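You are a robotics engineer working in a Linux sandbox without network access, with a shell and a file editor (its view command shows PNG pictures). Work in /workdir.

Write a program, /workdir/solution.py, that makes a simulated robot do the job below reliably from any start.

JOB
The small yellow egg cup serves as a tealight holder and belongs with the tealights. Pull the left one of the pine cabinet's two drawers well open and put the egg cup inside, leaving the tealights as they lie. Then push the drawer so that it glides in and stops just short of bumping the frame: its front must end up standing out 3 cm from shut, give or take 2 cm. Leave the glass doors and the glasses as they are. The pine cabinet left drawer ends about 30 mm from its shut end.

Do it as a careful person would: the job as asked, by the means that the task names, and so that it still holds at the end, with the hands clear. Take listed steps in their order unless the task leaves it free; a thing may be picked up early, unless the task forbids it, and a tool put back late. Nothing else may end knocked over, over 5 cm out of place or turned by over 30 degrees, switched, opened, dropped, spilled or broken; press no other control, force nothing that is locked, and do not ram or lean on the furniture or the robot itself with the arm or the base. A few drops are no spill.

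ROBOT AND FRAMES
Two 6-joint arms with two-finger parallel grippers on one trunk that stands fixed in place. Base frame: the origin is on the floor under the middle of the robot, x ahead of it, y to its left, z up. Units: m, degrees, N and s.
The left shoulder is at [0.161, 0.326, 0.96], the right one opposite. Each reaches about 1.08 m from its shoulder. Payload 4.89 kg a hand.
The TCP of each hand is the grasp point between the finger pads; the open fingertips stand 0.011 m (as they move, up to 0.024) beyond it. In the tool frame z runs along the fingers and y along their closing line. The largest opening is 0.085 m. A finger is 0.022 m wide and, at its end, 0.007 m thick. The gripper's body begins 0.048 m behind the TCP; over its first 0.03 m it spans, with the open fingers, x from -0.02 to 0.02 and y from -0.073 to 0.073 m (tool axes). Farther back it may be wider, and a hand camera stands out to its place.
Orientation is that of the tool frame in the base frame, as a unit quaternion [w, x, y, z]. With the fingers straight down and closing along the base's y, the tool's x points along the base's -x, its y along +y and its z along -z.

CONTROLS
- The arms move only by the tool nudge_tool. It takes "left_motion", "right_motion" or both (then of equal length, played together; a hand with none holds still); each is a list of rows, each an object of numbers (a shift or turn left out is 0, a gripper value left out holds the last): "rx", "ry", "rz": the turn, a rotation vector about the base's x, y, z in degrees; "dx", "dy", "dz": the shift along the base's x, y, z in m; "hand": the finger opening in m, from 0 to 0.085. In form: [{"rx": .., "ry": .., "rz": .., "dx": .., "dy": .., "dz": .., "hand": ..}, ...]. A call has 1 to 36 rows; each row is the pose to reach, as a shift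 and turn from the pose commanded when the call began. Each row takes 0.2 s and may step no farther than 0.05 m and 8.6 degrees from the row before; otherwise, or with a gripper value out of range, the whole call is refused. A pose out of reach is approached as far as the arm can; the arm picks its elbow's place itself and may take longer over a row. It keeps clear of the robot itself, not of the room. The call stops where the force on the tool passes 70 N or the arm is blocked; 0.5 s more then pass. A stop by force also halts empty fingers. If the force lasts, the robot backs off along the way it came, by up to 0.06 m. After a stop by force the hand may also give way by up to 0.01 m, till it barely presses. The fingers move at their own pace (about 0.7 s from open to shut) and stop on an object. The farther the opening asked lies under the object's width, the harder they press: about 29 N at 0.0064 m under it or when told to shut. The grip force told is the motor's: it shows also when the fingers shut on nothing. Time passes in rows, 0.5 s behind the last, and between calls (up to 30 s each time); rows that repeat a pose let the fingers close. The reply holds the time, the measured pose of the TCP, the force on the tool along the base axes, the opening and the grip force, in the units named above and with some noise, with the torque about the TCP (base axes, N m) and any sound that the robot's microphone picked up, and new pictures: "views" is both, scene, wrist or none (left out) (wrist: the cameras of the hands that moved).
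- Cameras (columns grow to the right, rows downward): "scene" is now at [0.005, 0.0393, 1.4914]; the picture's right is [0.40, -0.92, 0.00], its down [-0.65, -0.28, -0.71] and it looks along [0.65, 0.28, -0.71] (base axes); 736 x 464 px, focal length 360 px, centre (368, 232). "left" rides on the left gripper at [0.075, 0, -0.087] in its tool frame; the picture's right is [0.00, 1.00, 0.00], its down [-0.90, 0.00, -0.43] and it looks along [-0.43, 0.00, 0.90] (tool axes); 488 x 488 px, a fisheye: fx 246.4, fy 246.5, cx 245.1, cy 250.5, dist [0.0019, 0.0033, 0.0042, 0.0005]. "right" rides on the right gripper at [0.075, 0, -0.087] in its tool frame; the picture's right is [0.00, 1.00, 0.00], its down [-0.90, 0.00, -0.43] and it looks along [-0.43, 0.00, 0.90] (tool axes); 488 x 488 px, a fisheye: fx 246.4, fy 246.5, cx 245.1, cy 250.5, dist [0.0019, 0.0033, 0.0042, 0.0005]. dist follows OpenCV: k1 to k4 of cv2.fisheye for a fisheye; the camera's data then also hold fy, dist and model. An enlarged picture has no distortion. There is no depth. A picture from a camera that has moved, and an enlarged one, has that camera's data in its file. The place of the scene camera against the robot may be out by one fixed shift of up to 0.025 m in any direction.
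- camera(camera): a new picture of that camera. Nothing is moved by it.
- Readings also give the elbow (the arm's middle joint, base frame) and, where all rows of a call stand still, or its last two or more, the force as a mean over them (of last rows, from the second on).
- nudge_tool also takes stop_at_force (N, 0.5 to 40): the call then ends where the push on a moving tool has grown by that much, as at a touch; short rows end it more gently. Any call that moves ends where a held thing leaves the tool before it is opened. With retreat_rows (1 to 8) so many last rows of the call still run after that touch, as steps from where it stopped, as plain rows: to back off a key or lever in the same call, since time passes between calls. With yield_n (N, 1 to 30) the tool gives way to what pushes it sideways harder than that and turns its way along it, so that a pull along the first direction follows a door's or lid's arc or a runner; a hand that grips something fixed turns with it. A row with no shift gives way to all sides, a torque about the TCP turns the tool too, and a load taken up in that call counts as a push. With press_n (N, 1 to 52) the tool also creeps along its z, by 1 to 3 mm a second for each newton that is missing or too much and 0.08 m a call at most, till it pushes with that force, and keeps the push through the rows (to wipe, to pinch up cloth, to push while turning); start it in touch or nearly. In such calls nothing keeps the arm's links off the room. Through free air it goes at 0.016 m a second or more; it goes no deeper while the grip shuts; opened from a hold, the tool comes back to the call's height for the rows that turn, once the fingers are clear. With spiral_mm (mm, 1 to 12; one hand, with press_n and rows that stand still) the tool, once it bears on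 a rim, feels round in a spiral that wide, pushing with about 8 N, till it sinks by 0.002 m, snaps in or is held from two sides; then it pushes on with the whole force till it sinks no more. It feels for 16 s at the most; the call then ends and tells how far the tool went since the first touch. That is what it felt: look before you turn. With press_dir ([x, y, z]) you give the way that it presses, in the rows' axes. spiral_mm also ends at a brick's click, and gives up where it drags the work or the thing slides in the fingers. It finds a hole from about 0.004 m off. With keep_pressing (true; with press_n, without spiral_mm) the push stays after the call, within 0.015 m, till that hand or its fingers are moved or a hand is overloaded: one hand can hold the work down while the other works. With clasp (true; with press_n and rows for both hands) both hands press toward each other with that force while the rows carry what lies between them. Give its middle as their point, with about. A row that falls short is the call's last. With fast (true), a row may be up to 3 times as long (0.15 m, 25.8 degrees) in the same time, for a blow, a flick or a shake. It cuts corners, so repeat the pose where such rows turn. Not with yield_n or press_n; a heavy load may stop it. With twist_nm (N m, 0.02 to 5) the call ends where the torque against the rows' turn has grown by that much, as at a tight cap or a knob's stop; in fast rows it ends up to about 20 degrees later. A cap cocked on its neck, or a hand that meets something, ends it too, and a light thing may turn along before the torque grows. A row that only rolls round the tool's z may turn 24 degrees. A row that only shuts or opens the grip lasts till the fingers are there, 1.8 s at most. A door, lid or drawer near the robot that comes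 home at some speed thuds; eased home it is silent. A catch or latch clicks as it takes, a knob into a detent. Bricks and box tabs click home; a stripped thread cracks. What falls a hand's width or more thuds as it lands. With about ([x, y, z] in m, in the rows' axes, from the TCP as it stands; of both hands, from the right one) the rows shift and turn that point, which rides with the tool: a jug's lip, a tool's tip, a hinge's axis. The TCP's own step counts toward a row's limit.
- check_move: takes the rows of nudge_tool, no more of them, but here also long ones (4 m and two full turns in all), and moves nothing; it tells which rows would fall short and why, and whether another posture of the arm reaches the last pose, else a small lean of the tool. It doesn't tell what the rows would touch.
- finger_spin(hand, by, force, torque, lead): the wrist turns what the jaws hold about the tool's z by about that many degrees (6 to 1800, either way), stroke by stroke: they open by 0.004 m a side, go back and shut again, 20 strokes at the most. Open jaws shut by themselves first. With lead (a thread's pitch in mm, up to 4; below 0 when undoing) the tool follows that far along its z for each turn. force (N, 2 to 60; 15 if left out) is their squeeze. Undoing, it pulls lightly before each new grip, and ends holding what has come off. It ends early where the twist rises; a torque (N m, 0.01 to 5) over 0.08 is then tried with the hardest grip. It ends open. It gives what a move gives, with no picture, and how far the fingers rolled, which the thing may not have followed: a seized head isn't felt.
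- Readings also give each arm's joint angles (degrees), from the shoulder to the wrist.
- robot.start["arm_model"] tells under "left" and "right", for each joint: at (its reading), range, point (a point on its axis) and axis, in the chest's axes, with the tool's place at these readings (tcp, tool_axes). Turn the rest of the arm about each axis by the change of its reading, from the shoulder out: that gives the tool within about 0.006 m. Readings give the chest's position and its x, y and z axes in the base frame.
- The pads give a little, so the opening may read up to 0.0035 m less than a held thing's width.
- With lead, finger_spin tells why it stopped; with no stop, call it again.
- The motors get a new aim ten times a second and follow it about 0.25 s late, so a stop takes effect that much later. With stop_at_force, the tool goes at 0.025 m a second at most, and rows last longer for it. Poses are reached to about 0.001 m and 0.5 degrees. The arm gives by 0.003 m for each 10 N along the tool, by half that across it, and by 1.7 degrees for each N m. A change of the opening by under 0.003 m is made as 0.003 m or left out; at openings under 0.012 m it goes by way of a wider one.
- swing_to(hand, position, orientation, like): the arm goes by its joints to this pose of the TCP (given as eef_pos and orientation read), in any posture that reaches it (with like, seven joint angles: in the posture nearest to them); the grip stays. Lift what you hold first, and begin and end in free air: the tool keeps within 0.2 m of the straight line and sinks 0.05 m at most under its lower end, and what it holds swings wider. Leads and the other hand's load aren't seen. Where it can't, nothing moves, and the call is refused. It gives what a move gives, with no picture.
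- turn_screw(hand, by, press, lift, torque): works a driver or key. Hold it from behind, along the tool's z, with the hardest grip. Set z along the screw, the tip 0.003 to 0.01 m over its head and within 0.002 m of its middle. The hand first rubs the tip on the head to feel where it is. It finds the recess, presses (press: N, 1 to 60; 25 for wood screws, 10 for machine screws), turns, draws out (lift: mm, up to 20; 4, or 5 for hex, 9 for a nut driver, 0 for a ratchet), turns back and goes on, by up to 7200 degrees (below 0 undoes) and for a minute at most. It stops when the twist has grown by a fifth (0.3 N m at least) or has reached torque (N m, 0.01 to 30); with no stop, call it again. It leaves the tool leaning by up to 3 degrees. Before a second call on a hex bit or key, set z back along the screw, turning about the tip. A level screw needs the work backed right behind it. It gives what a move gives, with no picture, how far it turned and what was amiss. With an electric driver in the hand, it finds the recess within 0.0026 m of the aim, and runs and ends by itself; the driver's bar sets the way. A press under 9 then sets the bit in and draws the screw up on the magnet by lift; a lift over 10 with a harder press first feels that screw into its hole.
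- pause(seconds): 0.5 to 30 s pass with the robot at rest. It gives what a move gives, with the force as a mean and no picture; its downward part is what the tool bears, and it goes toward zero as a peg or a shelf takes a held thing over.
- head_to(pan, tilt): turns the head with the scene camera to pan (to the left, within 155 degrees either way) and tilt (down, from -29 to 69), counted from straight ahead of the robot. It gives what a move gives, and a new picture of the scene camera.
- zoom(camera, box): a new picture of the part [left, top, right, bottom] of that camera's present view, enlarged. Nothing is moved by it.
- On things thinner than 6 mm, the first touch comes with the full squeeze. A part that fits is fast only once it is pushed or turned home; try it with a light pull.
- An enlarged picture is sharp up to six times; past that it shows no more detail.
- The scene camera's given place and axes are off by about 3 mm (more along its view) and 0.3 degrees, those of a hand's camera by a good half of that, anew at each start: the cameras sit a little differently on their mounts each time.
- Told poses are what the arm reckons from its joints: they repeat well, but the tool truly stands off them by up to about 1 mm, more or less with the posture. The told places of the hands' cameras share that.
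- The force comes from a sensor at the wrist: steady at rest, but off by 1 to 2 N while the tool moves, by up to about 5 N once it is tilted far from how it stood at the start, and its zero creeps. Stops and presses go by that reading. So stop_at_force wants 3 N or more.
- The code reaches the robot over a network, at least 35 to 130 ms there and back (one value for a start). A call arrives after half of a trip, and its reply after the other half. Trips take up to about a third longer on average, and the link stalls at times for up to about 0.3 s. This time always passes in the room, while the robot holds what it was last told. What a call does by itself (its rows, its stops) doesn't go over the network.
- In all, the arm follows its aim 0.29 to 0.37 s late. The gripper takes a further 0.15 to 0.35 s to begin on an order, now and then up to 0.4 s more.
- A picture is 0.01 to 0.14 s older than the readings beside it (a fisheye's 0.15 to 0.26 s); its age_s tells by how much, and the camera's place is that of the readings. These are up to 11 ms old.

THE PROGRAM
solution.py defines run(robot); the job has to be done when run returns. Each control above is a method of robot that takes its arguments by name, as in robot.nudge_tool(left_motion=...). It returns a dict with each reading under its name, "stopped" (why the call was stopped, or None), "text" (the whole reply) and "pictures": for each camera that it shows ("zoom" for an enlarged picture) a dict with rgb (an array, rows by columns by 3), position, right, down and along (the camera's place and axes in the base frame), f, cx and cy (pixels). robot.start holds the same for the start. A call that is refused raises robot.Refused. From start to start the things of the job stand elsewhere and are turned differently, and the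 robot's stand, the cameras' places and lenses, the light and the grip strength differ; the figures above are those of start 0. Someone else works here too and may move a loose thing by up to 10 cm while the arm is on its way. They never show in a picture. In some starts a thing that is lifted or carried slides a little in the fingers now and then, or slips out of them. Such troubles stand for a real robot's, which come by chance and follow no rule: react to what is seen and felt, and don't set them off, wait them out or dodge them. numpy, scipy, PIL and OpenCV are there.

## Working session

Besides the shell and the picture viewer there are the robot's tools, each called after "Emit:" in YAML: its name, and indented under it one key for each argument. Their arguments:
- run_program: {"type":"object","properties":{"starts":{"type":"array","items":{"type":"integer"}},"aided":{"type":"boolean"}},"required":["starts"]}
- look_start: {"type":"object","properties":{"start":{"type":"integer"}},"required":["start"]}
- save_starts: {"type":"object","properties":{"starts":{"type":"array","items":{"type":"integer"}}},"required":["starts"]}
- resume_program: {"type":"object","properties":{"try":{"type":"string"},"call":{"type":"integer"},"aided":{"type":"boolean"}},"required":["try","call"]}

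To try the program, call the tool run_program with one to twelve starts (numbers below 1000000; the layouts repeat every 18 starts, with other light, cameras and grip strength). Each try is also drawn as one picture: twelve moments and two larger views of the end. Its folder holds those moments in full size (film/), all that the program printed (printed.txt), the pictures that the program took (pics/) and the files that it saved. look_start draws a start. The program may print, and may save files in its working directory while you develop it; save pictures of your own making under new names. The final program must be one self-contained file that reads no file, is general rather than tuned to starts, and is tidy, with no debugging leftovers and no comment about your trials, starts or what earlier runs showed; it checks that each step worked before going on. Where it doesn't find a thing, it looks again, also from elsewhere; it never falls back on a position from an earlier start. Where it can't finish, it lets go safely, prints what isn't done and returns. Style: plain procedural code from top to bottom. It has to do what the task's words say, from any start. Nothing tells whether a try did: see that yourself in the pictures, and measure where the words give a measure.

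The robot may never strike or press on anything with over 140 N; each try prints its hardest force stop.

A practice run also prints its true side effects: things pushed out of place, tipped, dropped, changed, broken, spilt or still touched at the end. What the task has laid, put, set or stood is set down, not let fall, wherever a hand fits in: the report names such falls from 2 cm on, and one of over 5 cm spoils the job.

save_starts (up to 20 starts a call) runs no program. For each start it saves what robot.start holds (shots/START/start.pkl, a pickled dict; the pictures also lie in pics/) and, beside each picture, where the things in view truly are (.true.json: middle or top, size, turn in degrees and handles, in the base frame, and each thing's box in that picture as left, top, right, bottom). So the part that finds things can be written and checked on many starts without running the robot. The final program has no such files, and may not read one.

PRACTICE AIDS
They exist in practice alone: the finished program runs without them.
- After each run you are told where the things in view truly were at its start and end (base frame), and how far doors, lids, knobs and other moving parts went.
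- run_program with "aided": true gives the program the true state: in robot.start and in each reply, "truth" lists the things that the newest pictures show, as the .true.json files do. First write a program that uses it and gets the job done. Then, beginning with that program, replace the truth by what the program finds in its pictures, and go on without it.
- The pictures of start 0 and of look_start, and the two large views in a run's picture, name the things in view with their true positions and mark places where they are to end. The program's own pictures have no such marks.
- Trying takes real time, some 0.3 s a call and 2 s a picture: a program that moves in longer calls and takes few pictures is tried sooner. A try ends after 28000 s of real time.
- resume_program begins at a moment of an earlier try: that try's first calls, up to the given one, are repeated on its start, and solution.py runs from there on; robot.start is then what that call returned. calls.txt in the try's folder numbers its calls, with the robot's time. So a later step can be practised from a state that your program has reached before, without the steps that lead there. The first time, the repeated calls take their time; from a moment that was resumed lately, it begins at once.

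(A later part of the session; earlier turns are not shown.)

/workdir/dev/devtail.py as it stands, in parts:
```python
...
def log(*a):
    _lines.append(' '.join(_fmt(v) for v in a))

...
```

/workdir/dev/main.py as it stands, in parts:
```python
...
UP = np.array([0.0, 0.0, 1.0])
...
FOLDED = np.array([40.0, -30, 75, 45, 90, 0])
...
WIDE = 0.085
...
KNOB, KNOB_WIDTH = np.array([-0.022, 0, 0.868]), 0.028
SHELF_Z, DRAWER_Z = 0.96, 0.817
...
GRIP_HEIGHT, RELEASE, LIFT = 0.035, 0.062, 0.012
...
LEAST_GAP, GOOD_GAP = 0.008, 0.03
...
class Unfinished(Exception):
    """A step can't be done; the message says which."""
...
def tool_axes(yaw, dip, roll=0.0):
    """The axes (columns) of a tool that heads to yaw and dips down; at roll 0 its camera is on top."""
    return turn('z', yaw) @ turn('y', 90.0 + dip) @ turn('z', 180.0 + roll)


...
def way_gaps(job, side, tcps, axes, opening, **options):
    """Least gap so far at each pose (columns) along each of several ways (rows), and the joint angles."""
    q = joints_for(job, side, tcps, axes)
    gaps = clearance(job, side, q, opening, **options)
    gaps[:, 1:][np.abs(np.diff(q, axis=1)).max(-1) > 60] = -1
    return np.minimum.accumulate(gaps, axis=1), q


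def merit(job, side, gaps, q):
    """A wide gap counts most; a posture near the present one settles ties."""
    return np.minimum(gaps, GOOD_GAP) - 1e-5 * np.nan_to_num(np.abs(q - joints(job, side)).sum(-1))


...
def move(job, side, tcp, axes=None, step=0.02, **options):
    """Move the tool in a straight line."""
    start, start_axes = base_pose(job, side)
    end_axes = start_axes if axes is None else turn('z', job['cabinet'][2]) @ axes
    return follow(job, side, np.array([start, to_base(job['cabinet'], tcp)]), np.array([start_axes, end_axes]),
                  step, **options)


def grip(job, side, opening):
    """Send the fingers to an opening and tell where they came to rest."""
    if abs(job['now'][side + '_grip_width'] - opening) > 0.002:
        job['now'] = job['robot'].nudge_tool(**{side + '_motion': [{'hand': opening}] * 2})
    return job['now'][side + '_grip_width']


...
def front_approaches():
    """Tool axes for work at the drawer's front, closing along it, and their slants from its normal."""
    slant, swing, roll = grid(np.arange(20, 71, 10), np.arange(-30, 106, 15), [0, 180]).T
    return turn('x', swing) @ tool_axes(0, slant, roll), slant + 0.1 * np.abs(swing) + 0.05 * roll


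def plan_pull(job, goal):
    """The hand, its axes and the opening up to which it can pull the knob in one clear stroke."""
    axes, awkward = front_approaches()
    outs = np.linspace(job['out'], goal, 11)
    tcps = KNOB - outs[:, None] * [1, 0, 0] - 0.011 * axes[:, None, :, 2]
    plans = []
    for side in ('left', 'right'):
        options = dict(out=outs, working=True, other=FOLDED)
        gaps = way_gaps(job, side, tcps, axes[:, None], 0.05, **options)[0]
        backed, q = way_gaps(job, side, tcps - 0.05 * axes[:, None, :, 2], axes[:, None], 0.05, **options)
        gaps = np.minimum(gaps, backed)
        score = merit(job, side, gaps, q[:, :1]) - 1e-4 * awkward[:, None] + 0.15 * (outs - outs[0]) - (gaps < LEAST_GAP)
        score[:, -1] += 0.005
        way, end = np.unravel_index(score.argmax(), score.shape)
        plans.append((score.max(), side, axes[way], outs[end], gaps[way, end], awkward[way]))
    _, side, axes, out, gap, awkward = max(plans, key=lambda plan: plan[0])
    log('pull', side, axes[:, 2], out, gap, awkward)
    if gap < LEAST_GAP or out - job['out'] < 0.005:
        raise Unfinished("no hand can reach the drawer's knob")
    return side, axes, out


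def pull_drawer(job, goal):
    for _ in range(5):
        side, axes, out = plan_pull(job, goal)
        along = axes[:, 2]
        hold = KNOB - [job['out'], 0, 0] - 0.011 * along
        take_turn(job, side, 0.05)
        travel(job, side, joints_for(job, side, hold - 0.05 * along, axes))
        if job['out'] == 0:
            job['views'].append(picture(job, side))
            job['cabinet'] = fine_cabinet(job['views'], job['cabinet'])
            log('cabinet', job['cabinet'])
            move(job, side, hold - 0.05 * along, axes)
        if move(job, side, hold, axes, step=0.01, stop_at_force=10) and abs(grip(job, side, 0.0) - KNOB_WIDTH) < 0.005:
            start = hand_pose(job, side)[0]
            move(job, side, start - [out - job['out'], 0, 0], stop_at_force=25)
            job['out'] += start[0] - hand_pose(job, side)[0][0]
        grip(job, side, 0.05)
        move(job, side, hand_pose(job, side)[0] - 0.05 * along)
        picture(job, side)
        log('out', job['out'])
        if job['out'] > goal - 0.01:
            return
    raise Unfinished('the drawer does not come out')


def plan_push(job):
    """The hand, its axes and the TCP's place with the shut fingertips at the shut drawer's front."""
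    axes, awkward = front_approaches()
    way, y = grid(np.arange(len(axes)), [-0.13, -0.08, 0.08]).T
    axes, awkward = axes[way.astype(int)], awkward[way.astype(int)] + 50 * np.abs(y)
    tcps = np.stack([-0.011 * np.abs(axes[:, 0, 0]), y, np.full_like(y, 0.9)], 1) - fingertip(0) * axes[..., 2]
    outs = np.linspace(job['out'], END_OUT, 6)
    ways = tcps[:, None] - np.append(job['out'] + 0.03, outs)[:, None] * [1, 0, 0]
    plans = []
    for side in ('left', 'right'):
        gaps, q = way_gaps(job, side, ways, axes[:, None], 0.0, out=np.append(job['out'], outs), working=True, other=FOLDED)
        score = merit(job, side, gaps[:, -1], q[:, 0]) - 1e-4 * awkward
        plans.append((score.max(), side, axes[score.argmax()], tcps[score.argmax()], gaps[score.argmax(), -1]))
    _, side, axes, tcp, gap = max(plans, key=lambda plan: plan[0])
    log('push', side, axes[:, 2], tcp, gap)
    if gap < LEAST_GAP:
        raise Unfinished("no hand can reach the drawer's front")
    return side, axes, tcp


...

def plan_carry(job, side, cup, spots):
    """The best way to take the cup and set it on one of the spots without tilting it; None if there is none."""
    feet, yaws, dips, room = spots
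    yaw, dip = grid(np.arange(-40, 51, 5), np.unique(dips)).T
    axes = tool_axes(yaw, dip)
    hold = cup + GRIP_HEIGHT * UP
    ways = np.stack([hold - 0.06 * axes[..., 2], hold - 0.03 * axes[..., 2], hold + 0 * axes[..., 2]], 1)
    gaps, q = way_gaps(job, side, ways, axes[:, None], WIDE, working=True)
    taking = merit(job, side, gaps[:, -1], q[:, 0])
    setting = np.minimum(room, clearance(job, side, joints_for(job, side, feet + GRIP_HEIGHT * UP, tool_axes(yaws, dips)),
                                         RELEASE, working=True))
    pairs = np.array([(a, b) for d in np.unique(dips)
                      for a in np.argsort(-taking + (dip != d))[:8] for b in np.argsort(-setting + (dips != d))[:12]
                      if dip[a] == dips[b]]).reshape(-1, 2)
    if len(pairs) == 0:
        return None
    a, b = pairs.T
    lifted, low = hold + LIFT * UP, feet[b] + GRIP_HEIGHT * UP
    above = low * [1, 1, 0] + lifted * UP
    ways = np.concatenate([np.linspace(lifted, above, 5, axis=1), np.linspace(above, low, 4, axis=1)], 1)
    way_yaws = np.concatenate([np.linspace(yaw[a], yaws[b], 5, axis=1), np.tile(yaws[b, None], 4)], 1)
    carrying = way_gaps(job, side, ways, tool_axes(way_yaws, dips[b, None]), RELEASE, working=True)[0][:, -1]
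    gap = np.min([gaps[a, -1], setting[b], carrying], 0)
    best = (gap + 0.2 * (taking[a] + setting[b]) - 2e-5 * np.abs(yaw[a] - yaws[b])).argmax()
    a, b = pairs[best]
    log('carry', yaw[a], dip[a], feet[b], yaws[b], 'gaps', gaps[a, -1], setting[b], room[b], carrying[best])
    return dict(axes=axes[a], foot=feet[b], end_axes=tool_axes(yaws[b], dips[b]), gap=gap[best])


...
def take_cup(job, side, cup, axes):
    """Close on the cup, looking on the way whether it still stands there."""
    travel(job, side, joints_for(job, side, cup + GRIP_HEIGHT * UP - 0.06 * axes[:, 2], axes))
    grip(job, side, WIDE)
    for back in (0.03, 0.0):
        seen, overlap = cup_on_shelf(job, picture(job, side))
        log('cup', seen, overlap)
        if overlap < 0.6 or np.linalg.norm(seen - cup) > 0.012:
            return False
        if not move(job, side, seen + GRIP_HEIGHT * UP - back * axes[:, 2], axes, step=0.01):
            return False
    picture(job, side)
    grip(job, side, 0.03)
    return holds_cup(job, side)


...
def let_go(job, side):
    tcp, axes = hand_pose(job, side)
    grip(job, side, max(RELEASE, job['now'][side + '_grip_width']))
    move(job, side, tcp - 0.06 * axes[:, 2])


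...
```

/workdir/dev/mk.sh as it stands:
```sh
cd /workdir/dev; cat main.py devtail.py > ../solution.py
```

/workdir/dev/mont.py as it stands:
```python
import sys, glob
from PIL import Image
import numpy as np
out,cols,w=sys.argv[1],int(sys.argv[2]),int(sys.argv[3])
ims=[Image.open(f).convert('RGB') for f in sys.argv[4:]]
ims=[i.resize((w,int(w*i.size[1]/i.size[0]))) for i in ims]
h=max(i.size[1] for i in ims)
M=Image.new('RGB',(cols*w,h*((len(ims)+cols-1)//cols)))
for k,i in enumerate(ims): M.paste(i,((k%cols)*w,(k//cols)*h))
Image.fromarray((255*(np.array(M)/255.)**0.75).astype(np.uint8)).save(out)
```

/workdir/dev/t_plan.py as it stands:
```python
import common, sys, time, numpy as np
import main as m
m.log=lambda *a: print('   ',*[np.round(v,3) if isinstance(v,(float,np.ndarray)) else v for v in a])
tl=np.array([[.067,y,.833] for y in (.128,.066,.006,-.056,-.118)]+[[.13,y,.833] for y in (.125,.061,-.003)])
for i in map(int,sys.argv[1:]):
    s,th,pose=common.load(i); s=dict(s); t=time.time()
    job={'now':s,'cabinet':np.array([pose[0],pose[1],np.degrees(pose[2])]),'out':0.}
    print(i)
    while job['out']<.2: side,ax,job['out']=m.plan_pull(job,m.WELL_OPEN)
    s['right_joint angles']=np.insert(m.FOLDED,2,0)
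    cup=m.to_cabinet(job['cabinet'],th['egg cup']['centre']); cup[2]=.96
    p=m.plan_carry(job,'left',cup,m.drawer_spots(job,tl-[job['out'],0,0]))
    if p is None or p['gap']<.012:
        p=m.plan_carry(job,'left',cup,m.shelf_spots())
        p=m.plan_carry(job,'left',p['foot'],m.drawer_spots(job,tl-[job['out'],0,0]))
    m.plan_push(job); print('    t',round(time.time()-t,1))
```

```bash
cd /workdir/dev
python3 - <<'E'
s=open('main.py').read()
def rep(a,b,n=1):
    global s
    assert s.count(a)>=1,a
    s=s.replace(a,b)
rep('''"""Least gap so far at each pose (columns) along each of several ways (rows), and the joint angles."""''','''"""The gap at each pose (columns) along each of several ways (rows), and the joint angles."""''')
rep("    return np.minimum.accumulate(gaps, axis=1), q","    return gaps, q")
a=s.index("def plan_pull"); b=s.index("def pull_drawer")
s=s[:a]+'''def plan_pull(job, goal):
    """The hand, its axes and the opening for the next stroke; where room is short, two strokes share the way."""
    axes, awkward = front_approaches()
    outs = np.linspace(job['out'], goal, 11)
    tcps = KNOB - outs[:, None] * [1, 0, 0] - 0.011 * axes[:, None, :, 2]
    options = dict(out=outs, working=True, other=FOLDED)
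    plans = []
    for side in ('left', 'right'):
        gaps, q = way_gaps(job, side, tcps - 0.05 * axes[:, None, :, 2], axes[:, None], 0.05, **options)
        gaps = np.minimum(gaps, way_gaps(job, side, tcps, axes[:, None], 0.05, **options)[0])
        first = np.minimum.accumulate(gaps, axis=1)
        second = np.minimum.accumulate(gaps[:, ::-1], axis=1)[:, ::-1].max(0)
        both = np.minimum(first, second)
        score = merit(job, side, both, q[:, :1]) + 0.2 * first - 1e-4 * awkward[:, None]
        score[:, :-1] -= 0.008
        score[:, :2] = -2
        way, end = np.unravel_index(score.argmax(), score.shape)
        plans.append((score.max(), side, axes[way], outs[end], both[way, end]))
    _, side, axes, out, gap = max(plans, key=lambda plan: plan[0])
    log('pull', side, axes[:, 2], axes[:, 0], out, gap)
    if gap < LEAST_GAP:
        raise Unfinished("no hand can reach the drawer's knob")
    return side, axes, out


'''+s[b:]
rep("""        score = merit(job, side, gaps[:, -1], q[:, 0]) - 1e-4 * awkward
        plans.append((score.max(), side, axes[score.argmax()], tcps[score.argmax()], gaps[score.argmax(), -1]))""",
"""        score = merit(job, side, gaps.min(1), q[:, 0]) - 1e-4 * awkward
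        plans.append((score.max(), side, axes[score.argmax()], tcps[score.argmax()], gaps[score.argmax()].min()))""")
rep("""    ways = np.stack([hold - 0.06 * axes[..., 2], hold - 0.03 * axes[..., 2], hold + 0 * axes[..., 2]], 1)
    gaps, q = way_gaps(job, side, ways, axes[:, None], WIDE, working=True)
    taking = merit(job, side, gaps[:, -1], q[:, 0])""","""    gaps, q = way_gaps(job, side, np.linspace(hold + back_off(axes), hold, 3, axis=1), axes[:, None], WIDE, working=True)
    gaps = gaps.min(1)
    taking = merit(job, side, gaps, q[:, 0])""")
rep("working=True)[0][:, -1]","working=True)[0].min(1)")
rep("gaps[a, -1]","gaps[a]")
rep('''def plan_carry(''','''def back_off(axes):
    """The shift that takes an open hand clear of the cup and stays low under the upper shelf."""
    heading = np.cross(UP, axes[..., 1])
    return 0.02 * UP - 0.07 * heading


def plan_carry(''')
rep("cup + GRIP_HEIGHT * UP - 0.06 * axes[:, 2], axes))","cup + GRIP_HEIGHT * UP + back_off(axes), axes))")
rep("for back in (0.03, 0.0):","for share in (0.5, 0.0):")
rep("seen + GRIP_HEIGHT * UP - back * axes[:, 2]","seen + GRIP_HEIGHT * UP + share * back_off(axes)")
rep("""    grip(job, side, max(RELEASE, job['now'][side + '_grip_width']))
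    move(job, side, tcp - 0.06 * axes[:, 2])""","""    if tcp[0] > 0:
        grip(job, side, WIDE)
        move(job, side, tcp + back_off(axes))
    else:
        grip(job, side, RELEASE)
        move(job, side, [tcp[0], tcp[1], SHELF_Z + GRIP_HEIGHT + LIFT])""")
open('main.py','w').write(s)
import main as m
print(m.back_off(m.tool_axes(0,50)))
E
python3 t_plan.py 0 8 14 4 10 16; sh mk.sh
```

```text
[-7.00000000e-02 -6.56693713e-18  2.00000000e-02]
0
    pull right [ 0.766  0.321 -0.557] [-0.643  0.383 -0.663] 0.041 0.017
    pull right [ 0.342  0.664 -0.664] [-0.94   0.242 -0.242] 0.205 0.017
    carry 0.0 55.0 [-0.045 -0.07   0.817] -30.0 gaps 0.002 0.03 0.03 -0.005
    carry 0.0 45.0 [ 0.06 -0.04  0.96] 0.0 gaps 0.033 0.03 0.03 0.031
    carry -15.0 55.0 [-0.045 -0.07   0.817] -30.0 gaps 0.036 0.03 0.03 0.031
    push right [ 0.643  0.198 -0.74 ] [-0.024 -0.135  0.918] 0.02
    t 4.3
8
    pull right [ 0.766  0.321 -0.557] [-0.643  0.383 -0.663] 0.041 0.022
    pull right [ 0.5    0.75  -0.433] [-0.866  0.433 -0.25 ] 0.205 0.022
    carry -15.0 55.0 [-0.045 -0.07   0.817] -30.0 gaps 0.036 0.03 0.03 0.031
    push left [ 0.5    0.    -0.866] [-0.022  0.08   0.921] 0.015
    t 2.2
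14
    pull right [ 0.643  0.198 -0.74 ] [-0.766  0.166 -0.621] 0.061 0.017
    pull right [ 0.342  0.814 -0.47 ] [-0.94   0.296 -0.171] 0.205 0.017
    carry 0.0 55.0 [-0.045 -0.07   0.817] -30.0 gaps -0.011 0.03 0.03 -0.019
    carry 40.0 30.0 [ 0.06 -0.04  0.96] 40.0 gaps 0.035 0.03 0.03 0.031
    carry -30.0 55.0 [-0.045 -0.07   0.817] -30.0 gaps 0.031 0.03 0.03 0.031
    push right [ 0.5    0.224 -0.837] [-0.022 -0.135  0.92 ] 0.015
    t 4.3
4
    pull left [ 0.94   0.    -0.342] [-0.342 -0.    -0.94 ] 0.205 0.029
    carry 0.0 55.0 [-0.045 -0.07   0.817] -30.0 gaps 0.034 0.03 0.03 0.031
    push right [ 0.866  0.    -0.5  ] [-0.026 -0.08   0.912] 0.021
    t 2.5
10
    pull left [ 0.94   0.    -0.342] [-0.342 -0.    -0.94 ] 0.205 0.029
    carry -35.0 55.0 [-0.045 -0.07   0.817] -30.0 gaps -1.0 0.03 0.03 -1.0
    carry 0.0 30.0 [ 0.06 -0.02  0.96] 0.0 gaps 0.013 0.024 0.03 0.013
    carry -5.0 55.0 [-0.045 -0.07   0.817] -30.0 gaps 0.034 0.03 0.03 0.031
    push right [ 0.866 -0.129 -0.483] [-0.026 -0.077  0.912] 0.021
    t 4.2
16
    pull left [ 0.94   0.    -0.342] [-0.342 -0.    -0.94 ] 0.205 0.029
    carry 0.0 55.0 [-0.045 -0.07   0.817] -30.0 gaps 0.023 0.027 0.03 0.018
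    push right [ 0.866 -0.25  -0.433] [-0.026 -0.074  0.91 ] 0.021
    t 2.4
```

```bash
cd /workdir/dev; sed -i 's/slant + 0.1 \* np.abs(swing) + 0.05 \* roll/slant + 0.1 * np.abs(swing) + 0.15 * roll/' main.py; sh mk.sh
```

```text
(no output)
```

Emit:
run_program:
  starts: [1]
  aided: true

```text
start 1: the program ran to its end; ended at 113 s after 59 calls; force stops 0; side effects: none; picture: runs/007_start1/film.png
truly, at the start (base frame, m): pine cabinet left drawer middle [0.811, -0.119, 0.851], slid to 0.0 (shut 0.0, open 0.215); egg cup middle [0.824, -0.141, 0.981], turned -7.0 degrees; tumbler middle [0.531, -0.4, 1.265], turned -142.0 degrees; tumbler middle [0.592, -0.335, 1.265], turned -132.0 degrees; tumbler middle [0.467, -0.463, 1.265], turned -130.0 degrees; pine cabinet right glass door middle [0.466, -0.339, 1.476], turned to 0.0 degrees (shut 0.0, open 92.0); pine cabinet left glass door middle [0.737, 0.222, 1.476], turned to 90.0 degrees (shut 0.0, open 92.0); wine glass middle [0.588, -0.423, 1.055], turned -133.0 degrees; tumbler middle [0.719, -0.212, 1.265], turned -133.0 degrees; wine glass middle [0.518, -0.491, 1.055], turned -129.0 degrees; wine glass middle [0.658, -0.352, 1.055], turned -131.0 degrees; coffee cup middle [0.541, -0.386, 1.523], turned -136.0 degrees; tumbler middle [0.781, -0.15, 1.265], turned -115.0 degrees; coffee cup middle [0.652, -0.279, 1.523], turned -136.0 degrees
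truly, at the end (base frame, m): pine cabinet left drawer middle [0.667, 0.025, 0.851], slid to 0.2037 (shut 0.0, open 0.215); egg cup middle [0.824, -0.141, 0.981], turned -7.0 degrees; pine cabinet left drawer inside top [0.712, -0.021, 0.817], turned -135.0 degrees; tealight middle [0.689, 0.0, 0.825], turned -121.0 degrees; tumbler middle [0.781, -0.15, 1.265], turned -115.0 degrees; wine glass middle [0.658, -0.352, 1.055], turned -131.0 degrees; tumbler middle [0.719, -0.212, 1.265], turned -133.0 degrees; tealight middle [0.731, 0.046, 0.825], turned -134.0 degrees; tumbler middle [0.841, -0.087, 1.265], turned -139.0 degrees; tealight middle [0.606, 0.008, 0.825], turned -149.0 degrees; tealight middle [0.651, 0.051, 0.825], turned -147.0 degrees; tealight middle [0.778, 0.089, 0.825], turned -129.0 degrees; tumbler middle [0.656, -0.275, 1.265], turned -150.0 degrees; tealight middle [0.692, 0.095, 0.825], turned -145.0 degrees; tumbler middle [0.904, -0.024, 1.265], turned -150.0 degrees; wine glass middle [0.588, -0.423, 1.055], turned -133.0 degrees
truly, parts that move: pine cabinet left drawer slides from 0 (shut) to 215 (open) mm: 0 at the start, 0 to 203.7 on the way, 203.7 at the end; pine cabinet right glass door turns from 0 (shut) to 92 (open) degrees: 0 at the start, 0 to 0 on the way, 0 at the end; pine cabinet left glass door turns from 0 (shut) to 92 (open) degrees: 90 at the start, 90 to 90 on the way, 90 at the end; pine cabinet right drawer slides from 0 (shut) to 215 (open) mm: 0 at the start, 0 to 0 on the way, 0 at the end; pine cabinet left lower door turns from 0 (shut) to 92 (open) degrees: 0 at the start, 0 to 0 on the way, 0 at the end
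Not done: the egg cup is not in the drawer
```

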